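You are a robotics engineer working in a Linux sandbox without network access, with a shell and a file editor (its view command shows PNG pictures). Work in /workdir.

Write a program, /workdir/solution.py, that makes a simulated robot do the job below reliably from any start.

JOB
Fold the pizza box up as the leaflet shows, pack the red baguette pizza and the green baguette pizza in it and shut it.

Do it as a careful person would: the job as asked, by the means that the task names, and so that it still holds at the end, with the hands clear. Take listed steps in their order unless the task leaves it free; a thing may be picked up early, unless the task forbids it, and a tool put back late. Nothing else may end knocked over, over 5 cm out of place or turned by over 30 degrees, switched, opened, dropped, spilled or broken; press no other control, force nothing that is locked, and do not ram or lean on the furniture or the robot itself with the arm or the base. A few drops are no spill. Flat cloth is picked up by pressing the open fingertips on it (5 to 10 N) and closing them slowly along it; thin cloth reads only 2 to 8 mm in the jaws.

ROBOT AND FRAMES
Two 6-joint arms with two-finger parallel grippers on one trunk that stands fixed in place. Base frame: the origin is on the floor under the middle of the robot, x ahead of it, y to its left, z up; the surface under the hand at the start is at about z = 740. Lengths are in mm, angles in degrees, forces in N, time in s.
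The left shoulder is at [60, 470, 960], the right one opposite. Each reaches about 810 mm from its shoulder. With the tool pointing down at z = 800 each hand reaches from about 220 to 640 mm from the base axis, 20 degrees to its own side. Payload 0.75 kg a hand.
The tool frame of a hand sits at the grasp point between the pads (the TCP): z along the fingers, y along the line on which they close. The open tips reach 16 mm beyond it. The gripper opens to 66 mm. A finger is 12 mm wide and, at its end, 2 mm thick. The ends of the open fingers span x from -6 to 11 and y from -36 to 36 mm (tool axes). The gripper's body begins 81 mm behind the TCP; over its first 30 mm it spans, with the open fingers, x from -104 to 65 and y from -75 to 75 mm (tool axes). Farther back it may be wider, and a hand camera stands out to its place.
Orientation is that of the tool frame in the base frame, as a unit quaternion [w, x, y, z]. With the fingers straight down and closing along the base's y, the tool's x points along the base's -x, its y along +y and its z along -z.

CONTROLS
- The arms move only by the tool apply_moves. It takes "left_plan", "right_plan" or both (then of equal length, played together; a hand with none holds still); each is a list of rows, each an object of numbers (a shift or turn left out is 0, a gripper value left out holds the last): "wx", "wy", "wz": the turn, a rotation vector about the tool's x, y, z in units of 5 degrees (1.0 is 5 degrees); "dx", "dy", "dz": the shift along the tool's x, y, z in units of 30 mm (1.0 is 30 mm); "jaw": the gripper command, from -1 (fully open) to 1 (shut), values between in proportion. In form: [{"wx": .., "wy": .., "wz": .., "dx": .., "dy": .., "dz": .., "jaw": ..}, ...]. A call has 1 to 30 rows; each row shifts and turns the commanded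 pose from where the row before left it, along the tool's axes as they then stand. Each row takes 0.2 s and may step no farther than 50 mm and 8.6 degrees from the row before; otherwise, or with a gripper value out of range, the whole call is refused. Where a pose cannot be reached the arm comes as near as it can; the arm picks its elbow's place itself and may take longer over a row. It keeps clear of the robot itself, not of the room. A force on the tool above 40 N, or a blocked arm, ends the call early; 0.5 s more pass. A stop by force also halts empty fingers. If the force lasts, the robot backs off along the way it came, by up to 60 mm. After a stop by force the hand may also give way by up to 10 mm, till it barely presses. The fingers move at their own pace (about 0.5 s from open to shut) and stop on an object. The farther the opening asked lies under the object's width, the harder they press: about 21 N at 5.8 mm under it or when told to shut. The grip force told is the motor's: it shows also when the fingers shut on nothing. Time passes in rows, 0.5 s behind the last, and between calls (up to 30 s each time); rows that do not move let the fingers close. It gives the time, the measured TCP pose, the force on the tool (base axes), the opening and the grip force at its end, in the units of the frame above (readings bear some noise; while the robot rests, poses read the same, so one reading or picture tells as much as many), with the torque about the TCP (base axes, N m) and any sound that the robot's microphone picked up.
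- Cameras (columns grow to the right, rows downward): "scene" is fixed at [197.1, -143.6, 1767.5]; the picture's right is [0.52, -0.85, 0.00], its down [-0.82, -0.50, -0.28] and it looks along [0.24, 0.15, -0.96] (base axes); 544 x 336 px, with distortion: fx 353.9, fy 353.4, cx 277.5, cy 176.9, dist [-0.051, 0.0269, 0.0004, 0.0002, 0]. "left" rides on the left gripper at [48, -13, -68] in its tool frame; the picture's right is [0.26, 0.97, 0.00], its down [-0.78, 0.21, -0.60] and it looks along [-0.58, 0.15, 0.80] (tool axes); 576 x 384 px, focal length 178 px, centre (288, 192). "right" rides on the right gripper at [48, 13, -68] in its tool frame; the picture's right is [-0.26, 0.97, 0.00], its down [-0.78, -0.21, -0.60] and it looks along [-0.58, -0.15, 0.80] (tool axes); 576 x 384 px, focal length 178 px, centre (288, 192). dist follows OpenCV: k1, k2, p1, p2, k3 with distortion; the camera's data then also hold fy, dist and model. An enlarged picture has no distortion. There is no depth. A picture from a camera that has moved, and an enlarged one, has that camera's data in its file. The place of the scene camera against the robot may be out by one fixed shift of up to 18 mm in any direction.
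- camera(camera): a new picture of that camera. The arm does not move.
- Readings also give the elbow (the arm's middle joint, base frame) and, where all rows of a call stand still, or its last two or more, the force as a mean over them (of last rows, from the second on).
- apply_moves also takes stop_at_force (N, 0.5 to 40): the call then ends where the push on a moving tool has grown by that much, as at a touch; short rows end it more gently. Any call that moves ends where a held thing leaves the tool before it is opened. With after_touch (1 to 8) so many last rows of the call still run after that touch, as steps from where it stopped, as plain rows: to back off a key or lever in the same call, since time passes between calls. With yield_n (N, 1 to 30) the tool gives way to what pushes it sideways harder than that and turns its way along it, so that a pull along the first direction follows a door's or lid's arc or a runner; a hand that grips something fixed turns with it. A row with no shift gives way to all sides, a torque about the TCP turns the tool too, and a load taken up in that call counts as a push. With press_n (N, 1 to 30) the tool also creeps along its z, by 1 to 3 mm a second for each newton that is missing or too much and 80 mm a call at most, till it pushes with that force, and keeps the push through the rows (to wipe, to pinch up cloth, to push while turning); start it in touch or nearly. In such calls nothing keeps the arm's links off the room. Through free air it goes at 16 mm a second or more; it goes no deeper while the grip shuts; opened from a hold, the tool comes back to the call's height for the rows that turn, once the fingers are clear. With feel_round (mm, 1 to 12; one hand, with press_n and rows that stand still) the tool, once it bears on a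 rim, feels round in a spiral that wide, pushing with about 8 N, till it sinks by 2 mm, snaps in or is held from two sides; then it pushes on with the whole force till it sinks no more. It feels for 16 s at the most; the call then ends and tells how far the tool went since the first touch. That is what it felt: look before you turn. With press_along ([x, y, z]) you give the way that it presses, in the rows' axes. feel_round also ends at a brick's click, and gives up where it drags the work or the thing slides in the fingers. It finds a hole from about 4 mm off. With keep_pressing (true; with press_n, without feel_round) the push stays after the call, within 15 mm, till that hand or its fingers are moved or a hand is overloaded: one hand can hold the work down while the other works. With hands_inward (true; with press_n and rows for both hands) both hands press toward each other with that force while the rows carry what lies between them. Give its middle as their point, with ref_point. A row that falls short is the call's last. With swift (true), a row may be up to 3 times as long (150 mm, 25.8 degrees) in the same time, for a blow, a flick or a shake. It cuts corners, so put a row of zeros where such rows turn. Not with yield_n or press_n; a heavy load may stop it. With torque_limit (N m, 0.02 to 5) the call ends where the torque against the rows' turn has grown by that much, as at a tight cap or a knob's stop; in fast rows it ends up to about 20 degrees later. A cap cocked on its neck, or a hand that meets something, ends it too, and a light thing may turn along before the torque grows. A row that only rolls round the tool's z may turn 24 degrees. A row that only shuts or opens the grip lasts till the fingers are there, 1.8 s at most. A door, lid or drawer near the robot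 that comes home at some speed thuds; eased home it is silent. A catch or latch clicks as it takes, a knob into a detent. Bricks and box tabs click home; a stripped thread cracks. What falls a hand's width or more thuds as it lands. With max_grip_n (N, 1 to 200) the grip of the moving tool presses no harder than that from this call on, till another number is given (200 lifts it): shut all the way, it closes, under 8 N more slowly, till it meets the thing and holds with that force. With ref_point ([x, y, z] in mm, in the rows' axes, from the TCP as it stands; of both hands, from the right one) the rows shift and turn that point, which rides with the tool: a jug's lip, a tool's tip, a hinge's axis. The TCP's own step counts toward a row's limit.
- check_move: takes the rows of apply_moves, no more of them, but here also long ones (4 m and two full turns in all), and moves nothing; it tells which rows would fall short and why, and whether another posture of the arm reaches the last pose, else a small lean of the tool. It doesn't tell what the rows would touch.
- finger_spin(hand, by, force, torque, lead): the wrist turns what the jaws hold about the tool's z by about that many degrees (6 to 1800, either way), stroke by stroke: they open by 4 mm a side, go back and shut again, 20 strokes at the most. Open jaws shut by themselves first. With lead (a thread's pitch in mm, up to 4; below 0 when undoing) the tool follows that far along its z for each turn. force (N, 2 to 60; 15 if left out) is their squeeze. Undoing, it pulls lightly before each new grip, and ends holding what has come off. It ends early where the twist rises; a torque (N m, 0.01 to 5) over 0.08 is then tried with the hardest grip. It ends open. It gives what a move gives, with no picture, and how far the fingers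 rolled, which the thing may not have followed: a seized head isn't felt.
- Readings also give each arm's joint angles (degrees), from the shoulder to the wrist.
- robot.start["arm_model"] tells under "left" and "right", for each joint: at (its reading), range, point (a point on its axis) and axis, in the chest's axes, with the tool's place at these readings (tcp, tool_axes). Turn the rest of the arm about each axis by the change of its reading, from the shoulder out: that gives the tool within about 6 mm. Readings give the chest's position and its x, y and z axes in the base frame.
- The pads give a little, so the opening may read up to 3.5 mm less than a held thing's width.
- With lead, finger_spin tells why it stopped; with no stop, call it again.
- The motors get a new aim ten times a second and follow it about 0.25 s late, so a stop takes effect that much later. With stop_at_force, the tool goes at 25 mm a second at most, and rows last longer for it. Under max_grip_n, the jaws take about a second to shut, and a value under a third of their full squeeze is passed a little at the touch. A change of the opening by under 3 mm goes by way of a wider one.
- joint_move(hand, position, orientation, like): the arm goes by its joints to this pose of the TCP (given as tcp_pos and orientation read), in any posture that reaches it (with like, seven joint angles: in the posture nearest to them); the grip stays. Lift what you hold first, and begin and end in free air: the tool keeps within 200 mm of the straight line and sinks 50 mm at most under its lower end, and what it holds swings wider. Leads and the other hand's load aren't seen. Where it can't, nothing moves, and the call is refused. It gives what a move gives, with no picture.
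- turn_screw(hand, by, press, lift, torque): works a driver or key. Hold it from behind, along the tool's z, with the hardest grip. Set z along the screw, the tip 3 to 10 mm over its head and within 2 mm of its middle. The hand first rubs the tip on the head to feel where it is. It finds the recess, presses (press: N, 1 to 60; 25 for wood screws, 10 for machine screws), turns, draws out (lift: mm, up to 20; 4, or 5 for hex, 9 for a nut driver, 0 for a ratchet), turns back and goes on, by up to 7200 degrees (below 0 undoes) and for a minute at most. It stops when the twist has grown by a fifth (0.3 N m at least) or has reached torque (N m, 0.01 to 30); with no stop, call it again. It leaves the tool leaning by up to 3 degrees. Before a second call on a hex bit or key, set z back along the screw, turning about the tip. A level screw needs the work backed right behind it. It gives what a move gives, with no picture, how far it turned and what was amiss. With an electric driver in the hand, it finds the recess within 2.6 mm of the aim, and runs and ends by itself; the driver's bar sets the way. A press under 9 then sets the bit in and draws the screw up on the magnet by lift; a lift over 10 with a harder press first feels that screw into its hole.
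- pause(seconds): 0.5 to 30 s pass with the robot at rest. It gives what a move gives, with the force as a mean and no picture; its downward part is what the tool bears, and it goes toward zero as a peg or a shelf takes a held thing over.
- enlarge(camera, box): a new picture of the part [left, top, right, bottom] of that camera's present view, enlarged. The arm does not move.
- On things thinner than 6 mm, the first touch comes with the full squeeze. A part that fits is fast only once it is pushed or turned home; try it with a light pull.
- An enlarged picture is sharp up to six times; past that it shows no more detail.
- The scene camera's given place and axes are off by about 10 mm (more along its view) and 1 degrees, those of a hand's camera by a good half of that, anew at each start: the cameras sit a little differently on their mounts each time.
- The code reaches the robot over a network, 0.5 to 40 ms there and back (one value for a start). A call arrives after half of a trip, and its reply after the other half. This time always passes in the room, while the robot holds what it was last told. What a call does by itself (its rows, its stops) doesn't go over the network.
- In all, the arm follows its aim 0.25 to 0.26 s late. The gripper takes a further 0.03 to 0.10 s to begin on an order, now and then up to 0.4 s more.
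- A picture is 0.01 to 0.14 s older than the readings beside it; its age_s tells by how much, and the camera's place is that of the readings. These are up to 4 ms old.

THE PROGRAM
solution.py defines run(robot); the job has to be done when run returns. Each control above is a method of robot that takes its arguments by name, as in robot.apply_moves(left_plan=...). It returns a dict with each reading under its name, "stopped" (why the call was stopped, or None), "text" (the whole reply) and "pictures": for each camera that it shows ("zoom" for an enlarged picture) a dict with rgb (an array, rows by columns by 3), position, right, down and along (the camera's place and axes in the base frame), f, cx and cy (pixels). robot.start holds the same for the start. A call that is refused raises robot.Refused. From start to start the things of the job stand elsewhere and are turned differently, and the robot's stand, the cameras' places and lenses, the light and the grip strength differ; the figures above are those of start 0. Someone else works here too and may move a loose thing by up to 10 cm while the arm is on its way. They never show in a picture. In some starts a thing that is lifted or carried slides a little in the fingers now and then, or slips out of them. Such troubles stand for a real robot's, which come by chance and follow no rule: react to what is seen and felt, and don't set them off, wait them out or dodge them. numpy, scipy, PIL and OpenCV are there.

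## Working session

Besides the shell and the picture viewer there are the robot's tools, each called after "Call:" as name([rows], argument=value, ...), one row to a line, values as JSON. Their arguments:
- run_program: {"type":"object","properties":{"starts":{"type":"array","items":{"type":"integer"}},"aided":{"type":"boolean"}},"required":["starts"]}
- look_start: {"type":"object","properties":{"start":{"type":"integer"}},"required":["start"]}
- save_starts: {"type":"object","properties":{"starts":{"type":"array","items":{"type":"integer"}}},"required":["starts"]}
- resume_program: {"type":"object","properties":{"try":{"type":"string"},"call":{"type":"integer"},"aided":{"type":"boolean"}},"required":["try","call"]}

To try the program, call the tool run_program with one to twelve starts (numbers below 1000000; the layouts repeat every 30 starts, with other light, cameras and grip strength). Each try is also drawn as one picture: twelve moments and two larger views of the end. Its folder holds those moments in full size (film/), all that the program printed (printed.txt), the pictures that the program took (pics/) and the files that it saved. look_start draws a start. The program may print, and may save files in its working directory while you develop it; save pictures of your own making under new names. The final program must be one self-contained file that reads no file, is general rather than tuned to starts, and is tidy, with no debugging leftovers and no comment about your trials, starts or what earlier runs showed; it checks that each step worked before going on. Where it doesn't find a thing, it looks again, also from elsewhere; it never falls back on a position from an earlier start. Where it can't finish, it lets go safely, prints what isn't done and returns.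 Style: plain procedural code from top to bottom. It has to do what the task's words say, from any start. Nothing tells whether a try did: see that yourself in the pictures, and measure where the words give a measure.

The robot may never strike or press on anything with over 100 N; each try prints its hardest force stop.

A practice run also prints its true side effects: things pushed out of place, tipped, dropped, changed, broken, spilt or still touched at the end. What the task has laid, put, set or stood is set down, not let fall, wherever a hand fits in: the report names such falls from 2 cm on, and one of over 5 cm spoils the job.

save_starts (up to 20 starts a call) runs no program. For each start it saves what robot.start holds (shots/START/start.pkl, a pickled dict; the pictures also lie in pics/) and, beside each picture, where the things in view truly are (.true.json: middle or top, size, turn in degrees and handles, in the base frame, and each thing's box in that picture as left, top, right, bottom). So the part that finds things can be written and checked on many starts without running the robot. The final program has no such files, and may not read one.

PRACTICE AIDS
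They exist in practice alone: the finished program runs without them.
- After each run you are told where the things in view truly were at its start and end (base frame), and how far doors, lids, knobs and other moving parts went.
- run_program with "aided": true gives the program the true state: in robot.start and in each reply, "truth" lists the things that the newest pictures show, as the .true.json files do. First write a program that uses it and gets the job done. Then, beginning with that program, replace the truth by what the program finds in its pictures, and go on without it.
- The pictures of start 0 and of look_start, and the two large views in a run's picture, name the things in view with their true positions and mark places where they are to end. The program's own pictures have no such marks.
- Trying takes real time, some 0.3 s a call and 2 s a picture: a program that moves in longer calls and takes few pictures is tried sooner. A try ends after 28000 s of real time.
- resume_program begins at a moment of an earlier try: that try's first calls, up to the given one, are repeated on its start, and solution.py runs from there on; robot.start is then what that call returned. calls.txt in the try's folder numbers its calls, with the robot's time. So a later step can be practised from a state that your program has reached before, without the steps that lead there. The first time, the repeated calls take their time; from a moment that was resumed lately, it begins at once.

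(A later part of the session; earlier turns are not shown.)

```bash
cd /workdir; ls runs | tail -8; ls runs/085_start22 | head -60; cut -c1-150 runs/085_start22/log.txt | head -230
```

```text
083_start7
084_start0
084_start2
084_start22
084_start7
085_start2
085_start22
085_start7
calls.txt
ck_103.txt
ck_114.txt
ck_131.txt
ck_147.txt
ck_164.txt
ck_175.txt
ck_189.txt
ck_211.txt
ck_233.txt
ck_255.txt
ck_277.txt
ck_291.txt
ck_306.txt
ck_321.txt
ck_347.txt
ck_384.txt
ck_419.txt
ck_430.txt
ck_465.txt
ck_476.txt
ck_49.txt
ck_508.txt
ck_519.txt
ck_551.txt
ck_562.txt
ck_594.txt
ck_605.txt
ck_637.txt
ck_64.txt
ck_648.txt
ck_680.txt
ck_691.txt
ck_81.txt
film
film.png
log.pkl
log.txt
pics
printed.txt
solution.py
cal 18 0.19 0.28 380,93,1 edge 264.0 ['green', 'red'] 132s
BEGIN 49 lift fs
  l landed (0, 1) 21 91,41,2 e 1,-1,1 f -2,1,18 o 66,0 
  l level -2.1 10 91,42,2 e 1,-1,1 f 2,3,27 o 66,0 
  l grip 87,42,2 e 0,-3,1 f 11,-3,20 o 49,14 
  l 10 85,42,3 e -2,-3,0 f 9,-3,22 o 49,15 fs=13
  l 21 85,42,3 e -2,-3,0 f 5,-1,26 o 49,14 fs=23
check (np.float64(0.9718761160343633), np.float64(0.9724656638519129), array([-0. , -0.1, -0. ]))
TRUE [371, 94, 741] 3.0 fs=8?
c49 lift fs l11 369,91,2 q97 fs=10
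BEGIN 64 lift fs
  l landed (0, 1) 48 91,19,2 e 0,1,1 f -5,5,18 o 66,2 
  l grip 87,19,2 e 0,1,1 f 9,-4,18 o 60,17 
  l 12 87,20,3 e 1,1,1 f 4,3,27 o 59,14 fs=24
  l 24 87,20,2 e 0,0,2 f 9,-2,18 o 50,12 fs=34
  l 36 87,19,2 e -4,1,1 f 6,-2,29 o 50,15 fs=46
  l 48 87,19,2 e -4,1,1 f 4,3,28 o 49,15 fs=58
check (np.float64(0.9645706846244293), np.float64(0.9653057379847253), array([-0. , -0.1, -0. ]))
TRUE [368, 92, 741] 2.0 fs=32?
c64 lift fs l12 366,89,2 q97 fs=33
BEGIN 81 bend fs
   STOP 86 stopped in row 8 (left hand): the held thing left the tool; the comman
  l shut 100,22,26 e -9,-2,2 f 5,-3,2 o 7,6 fs=76
  l shut 100,22,26 e -8,-2,1 f 0,0,2 o 4,9 fs=82
  l shut 100,22,26 e -8,-2,1 f 0,0,0 o 5,3 fs=79
  l roll 28 87,22,23 e -8,-1,2 f 0,-1,4 o 2,26 fs=116
  l roll 50 72,20,18 e 0,0,0 f 0,0,6 o 2,26 fs=137
  l roll 55 70,19,17 e 0,1,0 f 2,-1,5 o 2,26 fs=142 ffe=-12 fbe=-12
check (np.float64(0.9736799082282459), np.float64(0.9737602867038496), array([-0., -0., -0.]))
TRUE [364, 95, 741] 1.0 fs=84?
c81 bend fs l12 363,92,0 q97 fs=84
BEGIN 103 drag 
  l shut 94,41,27 e -2,-1,1 f 2,-2,3 o 2,26 fs=90 ffe=-1 fbe=-1
check (np.float64(0.9759583934117927), np.float64(0.9767222445124993), array([ 0., -0., -0.]))
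TRUE [419, 106, 742] -9.0 fs=84?
c103 drag  l11 418,102,-10 q97 
BEGIN 114 lift ns
  l landed (0, 1) 21 -92,21,2 e 1,0,0 f -4,3,18 o 65,0 
  l level -2.1 -37 -92,21,2 e 0,0,0 f -8,1,22 o 65,0 
  l level -2.7 -32 -92,21,2 e 1,0,0 f -5,0,18 o 65,0 
  l level -3.2 24 -91,20,2 e 0,0,0 f -2,-2,17 o 66,0 
  l grip -87,20,3 e 0,0,0 f -11,3,21 o 48,16 
  l 10 -83,20,3 e 0,0,0 f -8,2,22 o 48,15 ns=14
  l 21 -82,20,3 e 0,0,-1 f -5,0,19 o 47,15 ns=24
check (np.float64(0.9667749326136571), np.float64(0.9681650251060433), array([-0.1, -0.3,  0. ]))
TRUE [433, 101, 741] -9.0 ns=9? fs=84?
c114 lift ns l12 431,97,-10 q97 ns=8
BEGIN 131 lift ns
  l landed (0, 1) 41 -91,21,2 e 0,-1,0 f 0,0,16 o 65,0 
  l grip -88,21,2 e 1,-1,0 f -8,2,22 o 57,14 
  l 10 -88,21,3 e 1,-1,0 f -6,1,20 o 55,16 ns=22
   STOP 139 stopped in row 4 (left hand): the force on the tool passed its limit a
the arm stopped: stopped in row 4 (left hand): the force on the tool passed its limit at 40 N (the readings are from after the stop); the commanded po
check (np.float64(0.9633176086786566), np.float64(0.9652401230181831), array([-0.1, -0.2,  0. ]))
TRUE [439, 100, 741] -9.0 ns=10? fs=83?
c131 lift ns l10 437,96,-10 q97 
BEGIN 147 lift ns
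  l landed (0, 1) 41 -91,21,2 e 0,-1,0 f -3,3,18 o 66,0 
  l grip -88,21,2 e 1,-1,0 f -9,3,21 o 55,15 
  l 10 -88,21,3 e 2,-1,0 f -8,1,20 o 54,14 ns=23
  l 20 -89,21,2 e 3,-1,1 f -7,1,18 o 50,14 ns=33
  l 31 -89,22,2 e 5,-1,1 f -7,-1,20 o 50,15 ns=43
  l 41 -89,22,2 e 5,-1,0 f -8,3,20 o 49,14 ns=54
check (np.float64(0.965517275595055), np.float64(0.9660310042483635), array([-0. , -0.1,  0. ]))
TRUE [450, 95, 741] -8.0 ns=29? fs=83?
c147 lift ns l10 449,91,-9 q98 ns=29
BEGIN 164 drag 
  l shut 93,34,30 e -2,1,1 f 6,-3,3 o 2,26 fs=90
check (np.float64(0.9831701549035862), np.float64(0.9862186752354792), array([-0.1, -0.2, -0.1]))
TRUE [405, 110, 741] 1.0 ns=29? fs=84?
c164 drag  l6 403,106,0 q97 
BEGIN 175 bend ns
  l shut -88,39,30 e -3,1,0 f -1,1,1 o 2,26 ns=87
  l roll 28 -75,41,27 e -3,-1,0 f -2,0,3 o 2,26 ns=115
  l roll 50 -68,41,20 e -2,-1,0 f -2,1,6 o 2,26 ns=137
  l roll 55 -67,40,18 e -1,0,0 f -3,3,6 o 2,26 ns=142 nfe=-13 nbe=-13
check (np.float64(0.9745146066876408), np.float64(0.9773862005130041), array([-0.1,  0. ,  0. ]))
TRUE [404, 109, 741] 0.0 ns=84? fs=83?
c175 bend ns l10 402,105,0 q97 ns=83
BEGIN 189 ear fbe
  r holds 0,-57,2 e 0,-2,1 f 0,2,21 o 0,21 nfe=-1 nbe=-1
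  l  62,130,24 e 2,0,2 f 3,0,-1 o 62,0 fbe=6
  l  35,120,25 e -1,0,1 f 3,0,-1 o 62,1 fs=87 fbe=58
  l  19,85,29 e -1,4,-3 f -3,2,1 o 62,0 fs=82 fbe=113
  l  30,63,30 e -4,-1,-3 f -2,2,2 o 62,0 fs=76 fbe=150
  l  44,52,28 e -3,-1,-1 f -2,2,1 o 62,0 fs=69 fbe=165
  l held 44,51,28 e -4,-1,-1 f -2,2,0 o 62,0 
check (np.float64(0.9673840922408823), np.float64(0.9688123278868352), array([0.1, 0.1, 0. ]))
TRUE [403, 107, 741] 0.0 ns=84? fs=68? fbe=98?
c189 ear fbe l11 401,103,0 q96 fs=68 fbe=98
BEGIN 211 ear nbe
  r holds 0,-55,3 e 0,0,2 f -1,0,21 o 0,18 
  l  -59,131,25 e -4,0,-2 f -3,1,1 o 62,0 nbe=8
  l  -34,119,23 e 1,2,0 f -3,1,0 o 62,0 ns=88 nbe=53
  l  -19,86,25 e 2,4,-1 f -2,2,1 o 62,0 ns=83 nbe=107
  l  -30,60,24 e 4,3,0 f -1,1,1 o 62,0 ns=78 nbe=145
  l  -43,51,20 e 4,0,4 f 2,-1,-1 o 62,0 ns=70 nbe=162
  l held -44,50,20 e 5,0,3 f 3,-1,-1 o 62,0 
check (np.float64(0.94228594424649), np.float64(0.9428204741326284), array([0. , 0.1, 0. ]))
TRUE [403, 107, 741] 0.0 ns=69? fs=68? nbe=96 fbe=98?
c211 ear nbe l10 401,103,0 q94 ns=68 nbe=96
BEGIN 233 ear ffe
  l holds -53,21,3 e 2,-1,0 f 0,-2,22 o 0,20 
  r  56,-129,17 e 7,-2,7 f 5,3,-1 o 62,1 fs=79 ffe=15
  r  27,-119,21 e 6,-2,3 f 4,1,-2 o 62,0 ffe=59
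  r  17,-86,31 e 0,-4,-7 f -1,-2,0 o 62,0 ffe=103
  r  33,-65,29 e -8,2,-5 f -3,-3,0 o 62,0 fs=77 ffe=136
  r  47,-55,27 e -8,4,-2 f -4,-4,1 o 62,0 fs=70 ffe=157
  r held 48,-55,27 e -8,4,-2 f -3,-2,2 o 62,0 
check (np.float64(0.9445880194177972), np.float64(0.9469691768724868), array([-0. , -0.1,  0.1]))
TRUE [403, 107, 741] 0.0 ns=69? fs=69? ffe=93? nbe=96 fbe=98?
c233 ear ffe r9 402,103,0 q93 ffe=93
BEGIN 255 ear nfe
  l holds 47,22,2 e 3,-2,1 f 0,0,22 o 0,20 
  r  -58,-130,25 e -5,-1,-2 f -3,-2,1 o 62,1 ns=84 nfe=12
  r  -32,-118,24 e -1,-2,-1 f -2,-3,0 o 62,1 ns=91 nfe=59
  r  -18,-86,26 e 1,-3,-3 f -1,-3,1 o 62,0 ns=83 nfe=109
  r  -34,-58,23 e 9,-4,-1 f -2,-4,1 o 62,0 ns=76 nfe=151
  r  -44,-49,21 e 5,-1,2 f -2,-3,1 o 62,0 ns=71 nfe=165
  r held -44,-48,21 e 5,-2,2 f 0,-2,0 o 62,0 
check (np.float64(0.9065786738785295), np.float64(0.9074081119885371), array([-0., -0.,  0.]))
TRUE [403, 107, 741] 0.0 ns=70? fs=69? nfe=97? ffe=93? nbe=96 fbe=98?
c255 ear nfe r11 402,103,0 q92 nfe=98
BEGIN 277 bend fs
  l shut 93,25,25 e -2,-5,3 f 1,-1,0 o 2,10 fs=90
  l roll 0 93,25,25 e -1,-5,3 f 2,-1,2 o 2,10 
  l roll 0 92,25,25 e -1,-4,3 f 2,0,2 o 2,10 
  l roll 0 87,17,26 e 5,3,2 f 1,-1,1 o 2,10 
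check (np.float64(0.8987753502313783), np.float64(0.9003549758132291), array([ 0.1, -0.1, -0. ]))
TRUE [398, 106, 742] -1.0 ns=70? fs=84? nfe=97? ffe=93? nbe=96 fbe=98?
c277 bend fs l12 396,102,-1 q91 fs=85
BEGIN 291 bend ns
  l shut -95,-2,27 e 4,2,0 f -4,4,6 o 2,26 ns=90
  l roll 0 -95,-2,27 e 3,2,0 f -4,4,10 o 2,26 
  l roll 0 -95,-2,27 e 3,2,0 f -5,3,8 o 2,26 
  l roll 0 -88,-1,27 e -4,1,0 f -3,-1,8 o 2,26 
check (np.float64(0.8972686103261642), np.float64(0.9018135260911787), array([0. , 0.1, 0. ]))
TRUE [401, 105, 741] -1.0 ns=85? fs=84? nfe=97? ffe=93? nbe=96 fbe=97?
c291 bend ns l12 400,101,-1 q90 ns=84
BEGIN 306 lift I
  r landed (0, -1) 21 -41,-157,1 e 1,0,1 f 2,0,17 o 66,0 
  r level -2.1 -9 -40,-157,1 e 0,1,1 f -1,-7,20 o 66,0 
  r grip -40,-153,1 e 0,1,1 f -3,-10,20 o 56,16 
  r 10 -40,-152,2 e 0,0,1 f 1,-5,17 o 55,15 T=4 I=10
  r 21 -40,-151,3 e 0,0,1 f -1,-7,20 o 55,14 T=8 I=17
check (np.float64(0.8866205405276358), np.float64(0.8867050347183492), array([ 0.1, -0. , -0. ]))
TRUE [403, 113, 742] -1.0 ns=85? fs=84? nfe=97? ffe=92? nbe=95 fbe=97? I=4?
c306 lift I r11 402,109,-2 q91 
BEGIN 321 front
  l holds -51,21,3 e 1,-1,0 f 1,1,24 o 0,19 T=0
  r  4,-180,21 e -4,3,1 f -4,-6,6 o 65,0 
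  r  4,-161,34 e -4,3,2 f -1,-5,-2 o 66,1 F=8 T=6 I=10
  r  -1,-142,72 e 1,-5,-4 f 2,-2,-4 o 65,1 F=30 T=8
  r  -3,-121,94 e 3,-3,0 f 1,-2,-2 o 65,1 F=49
  r  -5,-89,114 e 5,-4,-5 f -1,-4,0 o 65,1 F=73
  r  -3,-58,113 e 3,-1,-1 f -1,-5,2 o 65,0 ffe=95 F=91
  r  0,-204,88 e 0,2,5 f 1,1,-2 o 65,0 ffe=93 F=50 T=1 I=6
check (np.float64(0.8840960802552718), np.float64(0.8852952101908818), array([-0.1,  0.1,  0. ]))
TRUE [403, 113, 741] -1.0 ns=84? fs=84? nfe=97? ffe=93? nbe=95 fbe=97? F=49? I=6?
c321 front r11 402,110,-2 q89 F=51
BEGIN 347 wall
  l holds 3,13,4 e 0,2,1 f 0,0,21 o 0,21 
  r  -17,-173,63 e -1,0,-1 f -2,-2,1 o 65,0 F=60
  r  -18,-149,68 e 0,-1,-3 f -2,-3,1 o 65,0 F=72
  r  -20,-131,65 e 2,-1,0 f -2,-3,1 o 65,0 F=85
  r  -21,-112,61 e 3,-2,1 f -2,-8,3 o 65,0 nfe=111 ffe=108 F=92 T=13 I=14
  r  -21,-107,57 e 3,-1,0 f -2,-6,6 o 65,0 nfe=118 ffe=113 T=25 I=16
  r  -21,-100,49 e 3,-2,2 f -1,-3,7 o 66,2 nfe=114 T=48
  r  -20,-96,44 e 2,3,2 f -6,-8,12 o 56,1 nfe=101 ffe=99 T=58 I=32
  r  -16,-85,45 e -2,2,-5 f -8,-8,15 o 42,1 T=60 I=38
  r  -12,-90,23 e -6,8,8 f -2,0,4 o 39,2 ns=88 fs=88 nfe=89 ffe=89 F=88 T=80 I=65
  r  -11,-88,23 e -7,6,1 f -3,-1,4 o 35,2 I=67
  r  -10,-88,21 e -8,3,-2 f -2,-1,4 o 27,1 T=84 I=73
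  r  -12,-79,16 e -5,-1,-10 f -4,-10,7 o 36,4 nfe=92 ffe=92 F=90 T=80 I=65
  r  -12,-79,15 e -6,-2,-8 f 1,-5,8 o 36,4 
  r shut -12,-87,11 e -6,2,-5 f 3,-3,9 o 19,21 nfe=90 ffe=90 T=82 I=84
  r squeezed -12,-88,11 e -6,3,-4 f 3,-5,10 o 16,23 T=76 I=94
  r shut -20,-92,7 e 2,-1,-1 f 2,0,7 o 8,24 T=71 I=109
  r squeezed -20,-92,7 e 2,-1,-1 f 3,-1,4 o 8,24 
  r held -20,-92,7 e 2,-1,-1 f 2,0,5 o 8,24 
check (np.float64(0.8658848293545917), np.float64(0.8689635728089853), array([-0.1,  0. ,  0. ]))
TRUE [404, 114, 741] -1.0 ns=85? fs=84? nfe=89? ffe=88? nbe=95 fbe=97? F=52? T=46? I=64?
c347 wall r7 402,111,-2 q93 T=71 I=41
BEGIN 384 wall
  l holds 1,15,3 e 2,1,1 f 0,1,22 o 0,20 
  r  -19,-170,63 e 1,-4,-2 f -2,-2,0 o 66,0 
  r  -18,-147,67 e 0,-3,-1 f -2,-2,1 o 66,0 
  r  -20,-129,67 e 2,-2,-2 f -2,-3,0 o 66,0 
  r  -29,-110,60 e 11,-5,2 f -1,-3,1 o 66,0 
  r  -25,-106,50 e 7,-2,8 f -2,-2,1 o 66,0 
  r  -21,-106,43 e 3,4,8 f -2,-2,1 o 66,0 F=50
  r  -10,-104,38 e -8,11,8 f -3,-3,1 o 56,0 F=46
  r  -10,-99,37 e -8,15,3 f -6,-11,7 o 49,23 F=53 T=19 I=94
  r  -9,-91,36 e -9,10,-5 f -10,-14,12 o 48,22 F=63 T=15 I=96
  r  -9,-84,33 e -9,2,-9 f -7,-12,12 o 48,25 fs=86 nfe=98 ffe=100 F=72 I=98
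  r  -9,-81,31 e -9,-3,-12 f -4,-8,12 o 47,25 ns=89 fs=89 nfe=105 ffe=107 F=78 I=100
  r  -8,-77,26 e -9,-3,-19 f -7,-18,19 o 46,22 ns=90 fs=92 ffe=110 F=82 I=102
the right hand is caught
check (np.float64(0.924011821551276), np.float64(0.9248136667763358), array([0.1, 0.1, 0. ]))
TRUE [392, 144, 742] -2.0 ns=85? fs=84? nfe=96? ffe=93? nbe=95 fbe=97? F=52? T=30? I=64?
c384 wall r7 391,141,-3 q93 
BEGIN 419 drag 
  l shut 92,0,29 e -1,0,-1 f 2,-1,5 o 2,26 fs=89
check (np.float64(0.9042452901085711), np.float64(0.9059982431425276), array([0. , 0.2, 0. ]))
TRUE [402, 104, 741] 1.0 ns=84? fs=84? nfe=96? ffe=93? nbe=95 fbe=97? F=52? T=30? I=64?
c419 drag  l12 401,101,0 q93 
BEGIN 430 wall
  l holds 52,15,4 e -2,0,1 f 1,2,23 o 0,20 
  r  -19,-172,62 e 1,-1,-1 f -2,-2,-1 o 66,0 
  r  -20,-148,68 e 2,-2,-2 f -2,-2,1 o 66,0 
  r  -21,-129,65 e 3,-2,-1 f -2,-3,0 o 66,0 
  r  -28,-108,60 e 10,-7,2 f -1,-2,0 o 66,0 
  r  -24,-106,51 e 6,-1,6 f -1,-2,1 o 66,0 
  r  -22,-106,42 e 4,4,9 f -2,-2,2 o 66,0 
  r  -11,-104,38 e -7,11,8 f -2,-2,0 o 56,0 F=48 T=32
  r  -11,-99,39 e -7,15,1 f -9,-12,10 o 48,20 F=55 T=11 I=84
  r  -10,-89,36 e -8,8,-4 f -10,-14,11 o 47,24 F=64 T=2 I=95
  r  -9,-84,31 e -8,2,-7 f -8,-10,10 o 46,22 F=71 I=98
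  r  -9,-84,28 e -8,0,-9 f -6,-9,11 o 46,22 F=73 T=9
  r  -9,-77,20 e -9,-4,-14 f -5,-15,15 o 45,25 nfe=98 F=80 I=101
the right hand is caught
check (np.float64(0.9166951410677452), np.float64(0.9168271644325763), array([ 0.,  0., -0.]))
TRUE [387, 136, 741] -1.0 ns=84? fs=84? nfe=93? ffe=88? nbe=95 fbe=97? F=52? T=20? I=64?
c430 wall r9 386,133,-1 q92 
BEGIN 465 drag 
  l shut 93,-1,28 e -2,1,-1 f 2,-3,4 o 2,26 fs=90
check (np.float64(0.897113802583496), np.float64(0.8996674927052152), array([0. , 0.2, 0. ]))
TRUE [405, 103, 741] 0.0 ns=84? fs=84? nfe=93? ffe=88? nbe=95 fbe=97? F=52? T=20? I=64?
c465 drag  l12 403,100,0 q92 
BEGIN 476 wall
```

```bash
cd /workdir; grep -v '^check' runs/085_start2/log.txt | cut -c1-130 | awk '/^BEGIN.*(bend|wall)/{p=1} /^c[0-9]/{print; p=0; next} p' | head -120; for r in 073 074; do cut -c1-140 runs/${r}_*/printed.txt | tail -22; done
```

```text
c50 lift fs l12 347,120,-9 q94 fs=9
c65 lift fs l12 337,123,-9 q90 fs=31
BEGIN 81 bend fs
  l shut 96,3,26 e -4,-3,2 f 4,-2,1 o 3,11 fs=83
  l roll 28 83,3,25 e -3,-3,0 f 1,0,7 o 3,11 fs=112
  l roll 50 72,1,19 e -1,-1,0 f 1,1,10 o 3,9 fs=136
  l roll 55 71,0,17 e -1,0,-1 f 2,1,9 o 3,10 fs=141 ffe=-10 fbe=-10
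TRUE [333, 126, 741] -9.0 fs=84?
c81 bend fs l12 335,124,-9 q88 fs=83
c96 drag  l11 402,103,-10 q97 
c107 lift ns l12 401,107,-12 q97 
c124 lift ns l12 413,104,-11 q97 ns=8
c141 lift ns l11 418,99,-13 q97 ns=32
BEGIN 158 bend ns
  l shut -92,15,30 e 1,0,0 f -5,2,5 o 6,3 ns=79
  l shut -91,16,27 e -1,-1,3 f -4,0,2 o 8,5 ns=74
  l shut -87,19,28 e -4,-3,2 f -1,1,1 o 2,29 ns=88
  l roll 28 -75,18,25 e -3,-3,2 f -2,1,2 o 2,29 ns=116
  l roll 50 -68,18,20 e -2,-3,1 f -3,2,3 o 2,29 ns=137 nfe=-2 nbe=-2
  l roll 55 -66,13,24 e -2,2,-7 f -4,1,10 o 2,29 t2 nfe=-8 nbe=-8
TRUE [413, 104, 742] -12.0 ns=82? fs=82?
c158 bend ns l6 416,102,-12 q97 ns=81
c176 ear fbe l11 415,102,-12 q96 fs=68 fbe=94
c198 ear nbe l11 415,101,-12 q96 ns=65 nbe=99
c220 ear ffe r10 416,101,-12 q95 ffe=95
c242 ear nfe r11 415,101,-12 q94 nfe=99
BEGIN 264 bend fs
  l shut 95,35,27 e -3,0,2 f 6,-2,3 o 2,9 fs=90
  l roll 0 93,36,26 e -1,-1,3 f 0,-1,3 o 2,8 
  l roll 0 93,36,26 e -1,-2,3 f 4,-4,3 o 2,9 
  l roll 0 90,37,26 e 1,-2,3 f 3,-1,0 o 2,9 
TRUE [413, 108, 741] -12.0 ns=66? fs=84? nfe=99? ffe=95? nbe=99 fbe=94?
c264 bend fs l8 415,106,-12 q94 fs=84
BEGIN 278 bend ns
  l shut -91,2,26 e -1,-2,2 f -2,1,2 o 2,29 ns=90
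  l roll 0 -90,2,26 e -1,-2,2 f -2,1,5 o 2,29 
  l roll 0 -90,2,26 e -1,-1,2 f -1,1,5 o 2,29 
  l roll 0 -91,2,26 e -1,-1,2 f 1,0,2 o 2,29 
TRUE [414, 110, 741] -12.0 ns=82? fs=84? nfe=99? ffe=95? nbe=99 fbe=94?
c278 bend ns l12 417,107,-12 q89 ns=71
BEGIN 292 bend ns
  l shut -90,2,26 e -2,-2,1 f -3,2,4 o 2,29 ns=90
  l roll 0 -90,2,26 e -2,-2,1 f -2,1,6 o 2,29 
  l roll 0 -90,2,26 e -2,-2,1 f -3,1,6 o 2,29 
  l roll 0 -90,2,26 e -2,-2,1 f 0,3,5 o 2,29 
TRUE [416, 110, 741] -12.0 ns=82? fs=83? nfe=99? ffe=95? nbe=99 fbe=94?
c292 bend ns l12 419,107,-12 q89 
c307 lift I r9 425,118,-13 q89 I=7
c325 front r12 425,119,-13 q86 F=48
BEGIN 350 bend ns
  l shut -92,1,28 e 1,-1,-1 f -3,1,3 o 2,29 ns=90
  l roll 0 -92,1,28 e 0,-1,-1 f -4,2,7 o 2,29 
  l roll 0 -92,1,28 e 0,-1,-1 f -4,1,7 o 2,29 
  l roll 0 -90,1,28 e -1,-1,-1 f -4,1,10 o 2,29 
TRUE [424, 121, 741] -13.0 ns=82? fs=83? nfe=99? ffe=95? nbe=98 fbe=94? F=48? I=9
c350 bend ns l12 427,119,-13 q88 I=11
BEGIN 364 bend ns
  l shut -91,1,27 e 0,-1,0 f -3,1,4 o 2,29 ns=90
  l roll 0 -91,1,27 e 0,-1,0 f -3,1,6 o 2,29 
  l roll 0 -91,1,27 e 0,-1,0 f -4,1,6 o 2,29 
  l roll 0 -90,1,27 e -1,-1,1 f -2,0,8 o 2,29 
TRUE [426, 122, 741] -13.0 ns=82? fs=83? nfe=99? ffe=95? nbe=98 fbe=94? F=48? I=9
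c364 bend ns l12 428,120,-13 q87 
c380 drag  l12 401,98,1 q86 
BEGIN 391 wall
  l holds 49,14,4 e 0,1,0 f 0,1,23 o 0,22 
  r  -18,-172,63 e 0,-2,-1 f -3,-2,1 o 66,0 F=60
  r  -18,-149,68 e 0,-2,-2 f -2,-2,1 o 66,0 F=72
  r  -21,-129,64 e 3,-3,0 f -2,-2,0 o 66,0 F=86
  r  -22,-113,61 e 4,-2,1 f -2,-7,2 o 66,0 nfe=113 ffe=115 F=93 T=11 I=16
  r  -21,-105,56 e 3,-2,1 f -2,-6,7 o 66,0 ns=78 nfe=124 ffe=140 F=95 T=21 I=20
  r  -21,-99,50 e 3,-3,1 f -2,-2,8 o 66,0 fs=81 nfe=120 ffe=134 T=43
  r  -21,-95,49 e 3,2,-2 f -10,-12,19 o 56,0 nfe=115 ffe=128 T=54
  r  -18,-86,52 e 0,2,-12 f -16,-18,27 o 42,0 ns=80 nfe=117 ffe=123 T=58
the right hand is caught
TRUE [412, 131, 741] 0.0 ns=81? fs=81? nfe=99? ffe=95? nbe=98 fbe=93? F=53? T=33? I=9?
c391 wall r10 415,128,0 q83 T=58 ns=80
BEGIN 420 bend fs
  l shut 94,-1,28 e -3,1,0 f 3,-3,4 o 2,29 fs=90
  l roll 0 94,-1,28 e -3,1,0 f 4,-3,6 o 2,29 
  l roll 0 93,0,28 e -2,0,-1 f 1,-2,3 o 2,29 
  l roll 0 92,1,28 e 0,-1,0 f 2,-1,4 o 2,29 
TRUE [413, 131, 741] 1.0 ns=81? fs=84? nfe=99? ffe=95? nbe=98 fbe=93? F=53? T=33? I=9?
c420 bend fs l12 416,128,1 q83 
BEGIN 434 bend ns
  l shut -90,1,27 e -1,-1,0 f -4,3,6 o 2,29 ns=90
  l roll 0 -90,1,27 e -2,-1,0 f -3,2,8 o 2,29 
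  l roll 0 -90,1,27 e -2,-1,0 f -2,2,8 o 2,29 
  l roll 0 -90,0,28 e -2,0,0 f 0,1,8 o 2,29 
TRUE [415, 131, 741] 1.0 ns=82? fs=84? nfe=99? ffe=95? nbe=98 fbe=93? F=53? T=33? I=9?
c434 bend ns l12 418,128,1 q83 I=15
BEGIN 448 bend ns
  l shut -92,0,29 e 0,0,-2 f -5,4,11 o 2,29 ns=91
  l roll 0 -91,0,29 e 0,0,-2 f -4,3,12 o 2,28 
  l roll 0 -91,0,29 e 0,0,-2 f -5,5,14 o 2,29 
  l roll 0 -90,-1,29 e -2,1,-1 f -5,4,16 o 2,29 
TRUE [417, 130, 741] 1.0 ns=82? fs=84? nfe=99? ffe=95? nbe=98 fbe=93? F=52? T=33? I=9?
c448 bend ns l12 420,128,1 q82 F=44
c464 drag  l12 400,99,0 q83 I=23
BEGIN 475 wall
  l holds 52,14,4 e -2,1,0 f -1,1,24 o 0,23 
  r  -21,-171,63 e 3,-2,-1 f -1,-2,0 o 66,0 
  r  -19,-150,67 e 1,0,-2 f -2,-3,0 o 66,0 F=58
  r  -18,-130,66 e 0,-1,-2 f -2,-2,2 o 66,0 F=70 T=38
  r  -24,-108,60 e 6,-6,2 f -1,-2,2 o 66,0 F=85 T=42 I=11
  r  -24,-104,54 e 6,-4,4 f -1,-2,5 o 66,0 T=53 I=14
  r  -24,-102,46 e 6,0,5 f -3,-1,6 o 66,0 F=83 T=69 I=17
  r  -23,-93,45 e 5,0,2 f -6,-2,8 o 57,3 ns=85 nfe=108 ffe=103 F=88 T=71 I=20
  r  -20,-84,44 e 1,1,-3 f -9,-3,12 o 43,2 ns=92 fs=90 nfe=114 ffe=108 F=90 T=80
  r  -14,-80,45 e -4,-1,-14 f -11,-7,21 o 39,1 
  r  -14,-79,47 e -4,-2,-23 f -17,-13,31 o 37,7 T=78 I=25
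the right hand is caught
TRUE [408, 123, 741] 0.0 ns=82? fs=84? nfe=99? ffe=95? nbe=98 fbe=93? F=53? T=43? I=14?
c475 wall r10 411,120,-1 q91 F=56 T=33
BEGIN 506 bend ns
  l shut -92,0,29 e 0,0,-2 f -3,2,7 o 2,29 ns=90
  l roll 0 -92,0,29 e 0,0,-2 f -4,3,11 o 2,28 
  l roll 0 -91,0,29 e -1,0,-2 f -4,2,13 o 2,30 
  l roll 0 -90,-1,29 e -1,1,-2 f -5,3,15 o 2,29 
TRUE [409, 123, 741] -1.0 ns=82? fs=84? nfe=99? ffe=95? nbe=98 fbe=93? F=53? T=43? I=14?
  r o7 -1,-95,13 e 1,2,5 f 0,0,4 o 9,11 
      [89.9, 69.5, 109.1] 9.3
  r o4 -1,-96,13 e 1,3,5 f -3,-3,1 o 9,19 T=72
      [89.9, 71.7, 108.4] 8.7
  r o1 -1,-96,13 e 1,3,5 f -3,-3,0 o 9,19 
      [89.9, 71.7, 108.4] 8.7
  r push -1,-96,13 e 1,3,5 f -3,-2,13 o 9,18 
      [89.9, 72.2, 108.0] 8.7
  r push -1,-96,13 e 1,2,5 f 2,3,17 o 9,19 t1 
      [89.9, 72.8, 107.4] 8.7
  r o3 -1,-96,13 e 1,3,5 f -3,-2,6 o 9,19 t1 T=73 I=107
      [89.8, 73.3, 106.9] 8.7
  r o5 -1,-96,13 e 1,3,5 f -2,-3,6 o 9,19 t1 
      [89.8, 73.4, 106.8] 8.7
  r o7 -1,-96,13 e 1,3,5 f -3,-2,7 o 9,20 t1 
      [89.8, 73.5, 106.8] 8.7
  r o9 -2,-98,8 e 1,5,10 f 0,0,4 o 9,2 T=76 I=104
      [89.7, 76.5, 103.8] 9.3
  r open -1,-98,5 e 1,5,13 f 1,1,0 o 30,0 
      [89.6, 76.7, 102.3] 30.2
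LOOK  367 [400, 101, 742] 2.0 ns=89 fs=89 nfe=90? ffe=90 nbe=96 fbe=96 F=90 T=77 I=102
[ck 17 call 368] 
STEP seat
   TEXT 688.8 heard: click, click
  l 4 -1,-92,57 e 1,0,0 f -1,1,11 o 0,18 T=81 I=98
  l 12 -1,-92,57 e 1,0,0 f 0,0,15 o 0,18 
  l 20 -1,-92,57 e 1,0,0 f 1,0,20 o 0,18 T=83 I=96
  l 26 -1,-91,56 e 1,-1,1 f -1,2,23 o 0,18 T=89 I=90
  l 30 -1,-91,56 e 1,-1,1 f -1,1,30 o 0,18 
  l 30 -1,-91,56 e 1,-1,1 f 1,-2,32 o 0,18 
  l held -1,-90,56 e 1,-1,1 f 0,-2,30 o 0,19 
LOOK  382 [400, 101, 741] 2.0 ns=89 fs=89 nfe=90? ffe=90 nbe=96 fbe=96 F=90 T=90 I=89
[ck 18 call 383] 
```

```bash
cd /workdir; grep -v '^check' runs/085_start7/log.txt | cut -c1-110 | head -75; grep -v '^check' runs/085_start2/log.txt | cut -c1-110 | awk '/^BEGIN.*(lift)/{p=1} /^c[0-9]/{if(p)print; p=0; next} p' | grep -v TRUE | head -48
```

```text
cal 18 0.23 0.35 451,202,0 edge 216.0 ['red', 'green'] 122s
BEGIN 49 lift fs
  l landed (0, -1) 21 91,39,2 e 0,1,0 f 0,1,16 o 66,0 
  l level -2.1 -29 91,39,2 e 1,1,0 f 5,0,26 o 65,0 
  l level -2.7 37 91,40,3 e 0,1,0 f -4,3,24 o 66,0 
  l grip 85,42,3 e 2,-2,0 f 13,-3,23 o 41,21 
   STOP 58 stopped in row 4 (left hand): the force on the tool passed its limit a
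the arm stopped: stopped in row 4 (left hand): the force on the tool passed its limit at 40 N (the readings ar
TRUE [446, 201, 741] 1.0 
c49 lift fs l11 442,200,1 q99 
BEGIN 66 lift fs
  l landed (0, -1) 21 92,19,3 e 0,1,0 f 1,0,16 o 66,0 
  l level -2.1 -31 91,19,2 e 0,1,0 f 2,1,24 o 65,0 
  l level -2.7 37 91,19,3 e 0,1,0 f -3,3,25 o 65,0 
  l grip 85,21,3 e 2,-1,0 f 12,-2,24 o 41,21 
   STOP 75 stopped in row 4 (left hand): the force on the tool passed its limit a
the arm stopped: stopped in row 4 (left hand): the force on the tool passed its limit at 40 N (the readings ar
TRUE [433, 199, 742] 1.0 
c66 lift fs l11 430,198,1 q98 
BEGIN 83 lift fs
  l landed (0, -1) 21 90,0,3 e 1,0,0 f -1,0,18 o 66,0 
  l level -2.1 -10 90,0,3 e 1,0,0 f 1,3,26 o 66,0 
  l grip 87,1,3 e 0,-1,0 f 11,-2,21 o 53,21 
  l 10 85,1,3 e 0,-1,0 f 8,-2,22 o 50,21 fs=14
  l 21 85,1,3 e -1,-1,0 f 8,-2,25 o 50,21 fs=24
TRUE [420, 198, 742] 2.0 fs=7?
c83 lift fs l12 417,198,1 q98 fs=8
BEGIN 98 lift fs
  l landed (0, 1) 48 90,-19,3 e 1,-1,0 f -1,2,20 o 66,2 
  l grip 88,-19,3 e -1,-1,0 f 8,-2,19 o 50,21 fs=10
  l 12 88,-19,3 e -4,-1,0 f 9,-2,20 o 50,21 fs=23
  l 24 87,-19,2 e -4,-1,1 f 7,0,26 o 50,20 fs=35
  l 36 87,-19,2 e -4,-1,1 f 2,1,28 o 49,21 fs=48
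  l 48 87,-20,2 e -4,-1,1 f 1,4,29 o 49,21 fs=59
TRUE [420, 194, 741] 1.0 fs=35?
c98 lift fs l11 417,194,1 q97 fs=34
BEGIN 114 bend fs
  l shut 94,-13,26 e -2,-7,2 f 1,0,-1 o 6,6 fs=77
  l shut 91,-15,27 e 0,-5,1 f 1,0,1 o 8,10 fs=73
  l shut 91,-17,28 e 1,-3,0 f 1,0,4 o 7,14 fs=75
  l roll 28 80,-18,27 e -1,-2,-2 f -1,0,5 o 3,21 fs=111
  l roll 50 73,-19,19 e -1,-1,-1 f -4,2,12 o 2,21 fs=137 ffe=-2 fbe=-2
  l roll 55 71,-20,17 e -1,0,0 f 2,-1,11 o 2,21 fs=144 ffe=-16 fbe=-17
TRUE [423, 197, 741] 2.0 fs=85? ffe=-4? fbe=-4
c114 bend fs l12 420,197,2 q92 fs=-8 ffe=-4 !fbe:-4/2
BEGIN 132 lift fs
  l landed (0, 1) 21 92,0,3 e -1,0,0 f 0,1,18 o 66,1 
  l level -2.1 -32 92,-1,2 e 0,1,0 f 4,1,24 o 65,0 
  l level -2.7 -20 91,-1,2 e 0,1,0 f 3,0,24 o 65,0 
  l level -3.2 37 91,-1,2 e 0,1,0 f -1,3,25 o 66,0 
   STOP 141 stopped in row 3 (left hand): the force on the tool passed its limit a
the arm stopped: stopped in row 3 (left hand): the force on the tool passed its limit at 40 N (the readings ar
TRUE [427, 196, 741] 2.0 fs=83? ffe=-4? fbe=-4
c132 lift fs l12 423,196,2 q91  !fbe:-4/2
BEGIN 149 lift fs
  l landed (0, 1) 21 90,-1,2 e 1,1,0 f -3,-1,18 o 66,0 
  l level -2.1 -5 90,-1,2 e 1,1,0 f 4,0,27 o 66,0 
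   STOP 156 stopped in row 4 (left hand): the force on the tool passed its limit a
the arm stopped: stopped in row 4 (left hand): the force on the tool passed its limit at 40 N (the readings ar
TRUE [440, 192, 741] 2.0 fs=85? ffe=-4? fbe=-4
c149 lift fs l12 437,192,1 q93  !fbe:-4/2
BEGIN 164 lift fs
  l landed (0, -1) 21 90,20,3 e 2,0,0 f -4,1,18 o 65,0 
  l level -2.1 32 89,20,3 e 2,0,0 f 4,1,26 o 66,0 
   STOP 171 stopped in row 4 (left hand): the force on the tool passed its limit a
the arm stopped: stopped in row 4 (left hand): the force on the tool passed its limit at 40 N (the readings ar
TRUE [451, 191, 741] 1.0 fs=85? ffe=-4? fbe=-4
c164 lift fs l12 448,191,1 q93  !fbe:-4/2
BEGIN 179 lift fs
  l landed (0, -1) 21 90,40,3 e 2,0,0 f -9,3,20 o 64,0 
  l level -2.1 36 89,40,3 e 2,0,0 f 6,0,24 o 66,0 
   STOP 186 stopped in row 4 (left hand): the force on the tool passed its limit a
the arm stopped: stopped in row 4 (left hand): the force on the tool passed its limit at 41 N (the readings ar
TRUE [459, 190, 741] 1.0 fs=85? ffe=-4? fbe=-4?
c179 lift fs l11 456,189,1 q93 
BEGIN 50 lift fs
  l landed (0, 1) 21 90,-1,3 e 1,1,0 f -4,2,21 o 66,1 
  l level -2.1 32 90,-1,3 e 2,1,0 f -3,3,24 o 66,0 
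  l grip 87,0,3 e 0,0,0 f 12,-3,21 o 53,16 
  l 10 85,0,3 e 0,-1,0 f 8,-2,24 o 52,16 fs=13
  l 21 86,0,3 e -1,-1,1 f 7,0,24 o 51,17 fs=24
c50 lift fs l12 347,120,-9 q94 fs=9
BEGIN 65 lift fs
  l landed (0, 1) 48 91,0,3 e 0,0,0 f -2,1,20 o 65,0 
  l grip 87,0,3 e 0,0,-1 f 10,-2,18 o 58,17 
  l 12 86,0,4 e 1,0,0 f 6,0,25 o 58,17 fs=24
  l 24 86,0,3 e 1,0,1 f 9,-2,20 o 50,15 fs=33
  l 36 85,0,3 e -2,0,0 f 12,-2,23 o 49,16 fs=45
  l 48 84,0,3 e -2,0,0 f 6,0,27 o 49,16 fs=57
c65 lift fs l12 337,123,-9 q90 fs=31
BEGIN 107 lift ns
  l landed (0, 1) 21 -94,0,3 e 2,0,0 f -4,1,18 o 66,0 
  l level -2.1 -36 -93,0,3 e 2,0,0 f -9,0,22 o 65,0 
  l level -2.7 -33 -93,0,3 e 2,0,-1 f -6,1,22 o 65,0 
  l level -3.2 -22 -93,0,3 e 2,0,-1 f -4,-1,16 o 65,0 
  l level -3.8 39 -93,1,3 e 2,-1,-1 f -3,-3,18 o 66,0 
  l grip -91,-2,3 e 3,2,-1 f -12,4,25 o 44,18 
  l 10 -87,-3,4 e 6,2,-2 f -9,4,23 o 44,16 ns=14
  l 21 -80,10,-6 e -1,-10,8 f -1,-1,6 o 0,0 ns=0
c107 lift ns l12 401,107,-12 q97 
BEGIN 124 lift ns
  l landed (0, 1) 21 -92,1,3 e 1,-1,0 f -2,2,20 o 65,0 
  l level -2.1 -31 -91,2,3 e 0,-1,0 f -6,-1,19 o 64,0 
  l level -2.7 -31 -91,1,3 e 0,-1,0 f -6,0,18 o 64,0 
  l level -3.2 40 -91,2,3 e 0,-2,-1 f -2,-1,17 o 66,1 
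  l grip -87,1,3 e 0,-1,-1 f -11,5,22 o 48,17 
  l 10 -84,1,3 e 1,-1,-1 f -8,0,22 o 47,18 ns=14
  l 21 -83,1,4 e 1,-1,-1 f -6,1,21 o 47,17 ns=24
c124 lift ns l12 413,104,-11 q97 ns=8
BEGIN 141 lift ns
  l landed (0, 1) 48 -91,41,3 e -1,-1,0 f -3,1,18 o 66,0 
  l grip -88,41,3 e 1,-1,0 f -9,3,22 o 58,17 
  l 12 -89,41,3 e 2,0,0 f -9,0,21 o 52,15 ns=24
  l 24 -90,41,3 e 5,0,0 f -7,1,20 o 50,17 ns=35
  l 36 -90,41,3 e 6,0,0 f -8,0,19 o 49,16 ns=47
  l 48 -89,41,3 e 6,0,-1 f -7,2,21 o 49,16 ns=60
c141 lift ns l11 418,99,-13 q97 ns=32
BEGIN 307 lift I
  r landed (0, 1) 21 -40,-158,3 e 0,2,-1 f -1,-6,20 o 65,0 
  r level -2.1 -32 -40,-158,3 e 0,1,-1 f 0,-7,21 o 65,0 
  r level -2.7 -33 -40,-158,3 e 0,1,-1 f 0,-5,15 o 65,0 
  r level -3.2 38 -41,-157,4 e 1,1,-2 f 2,1,16 o 66,0 
  r grip -39,-153,3 e -1,1,-1 f -3,-13,24 o 48,16 
```

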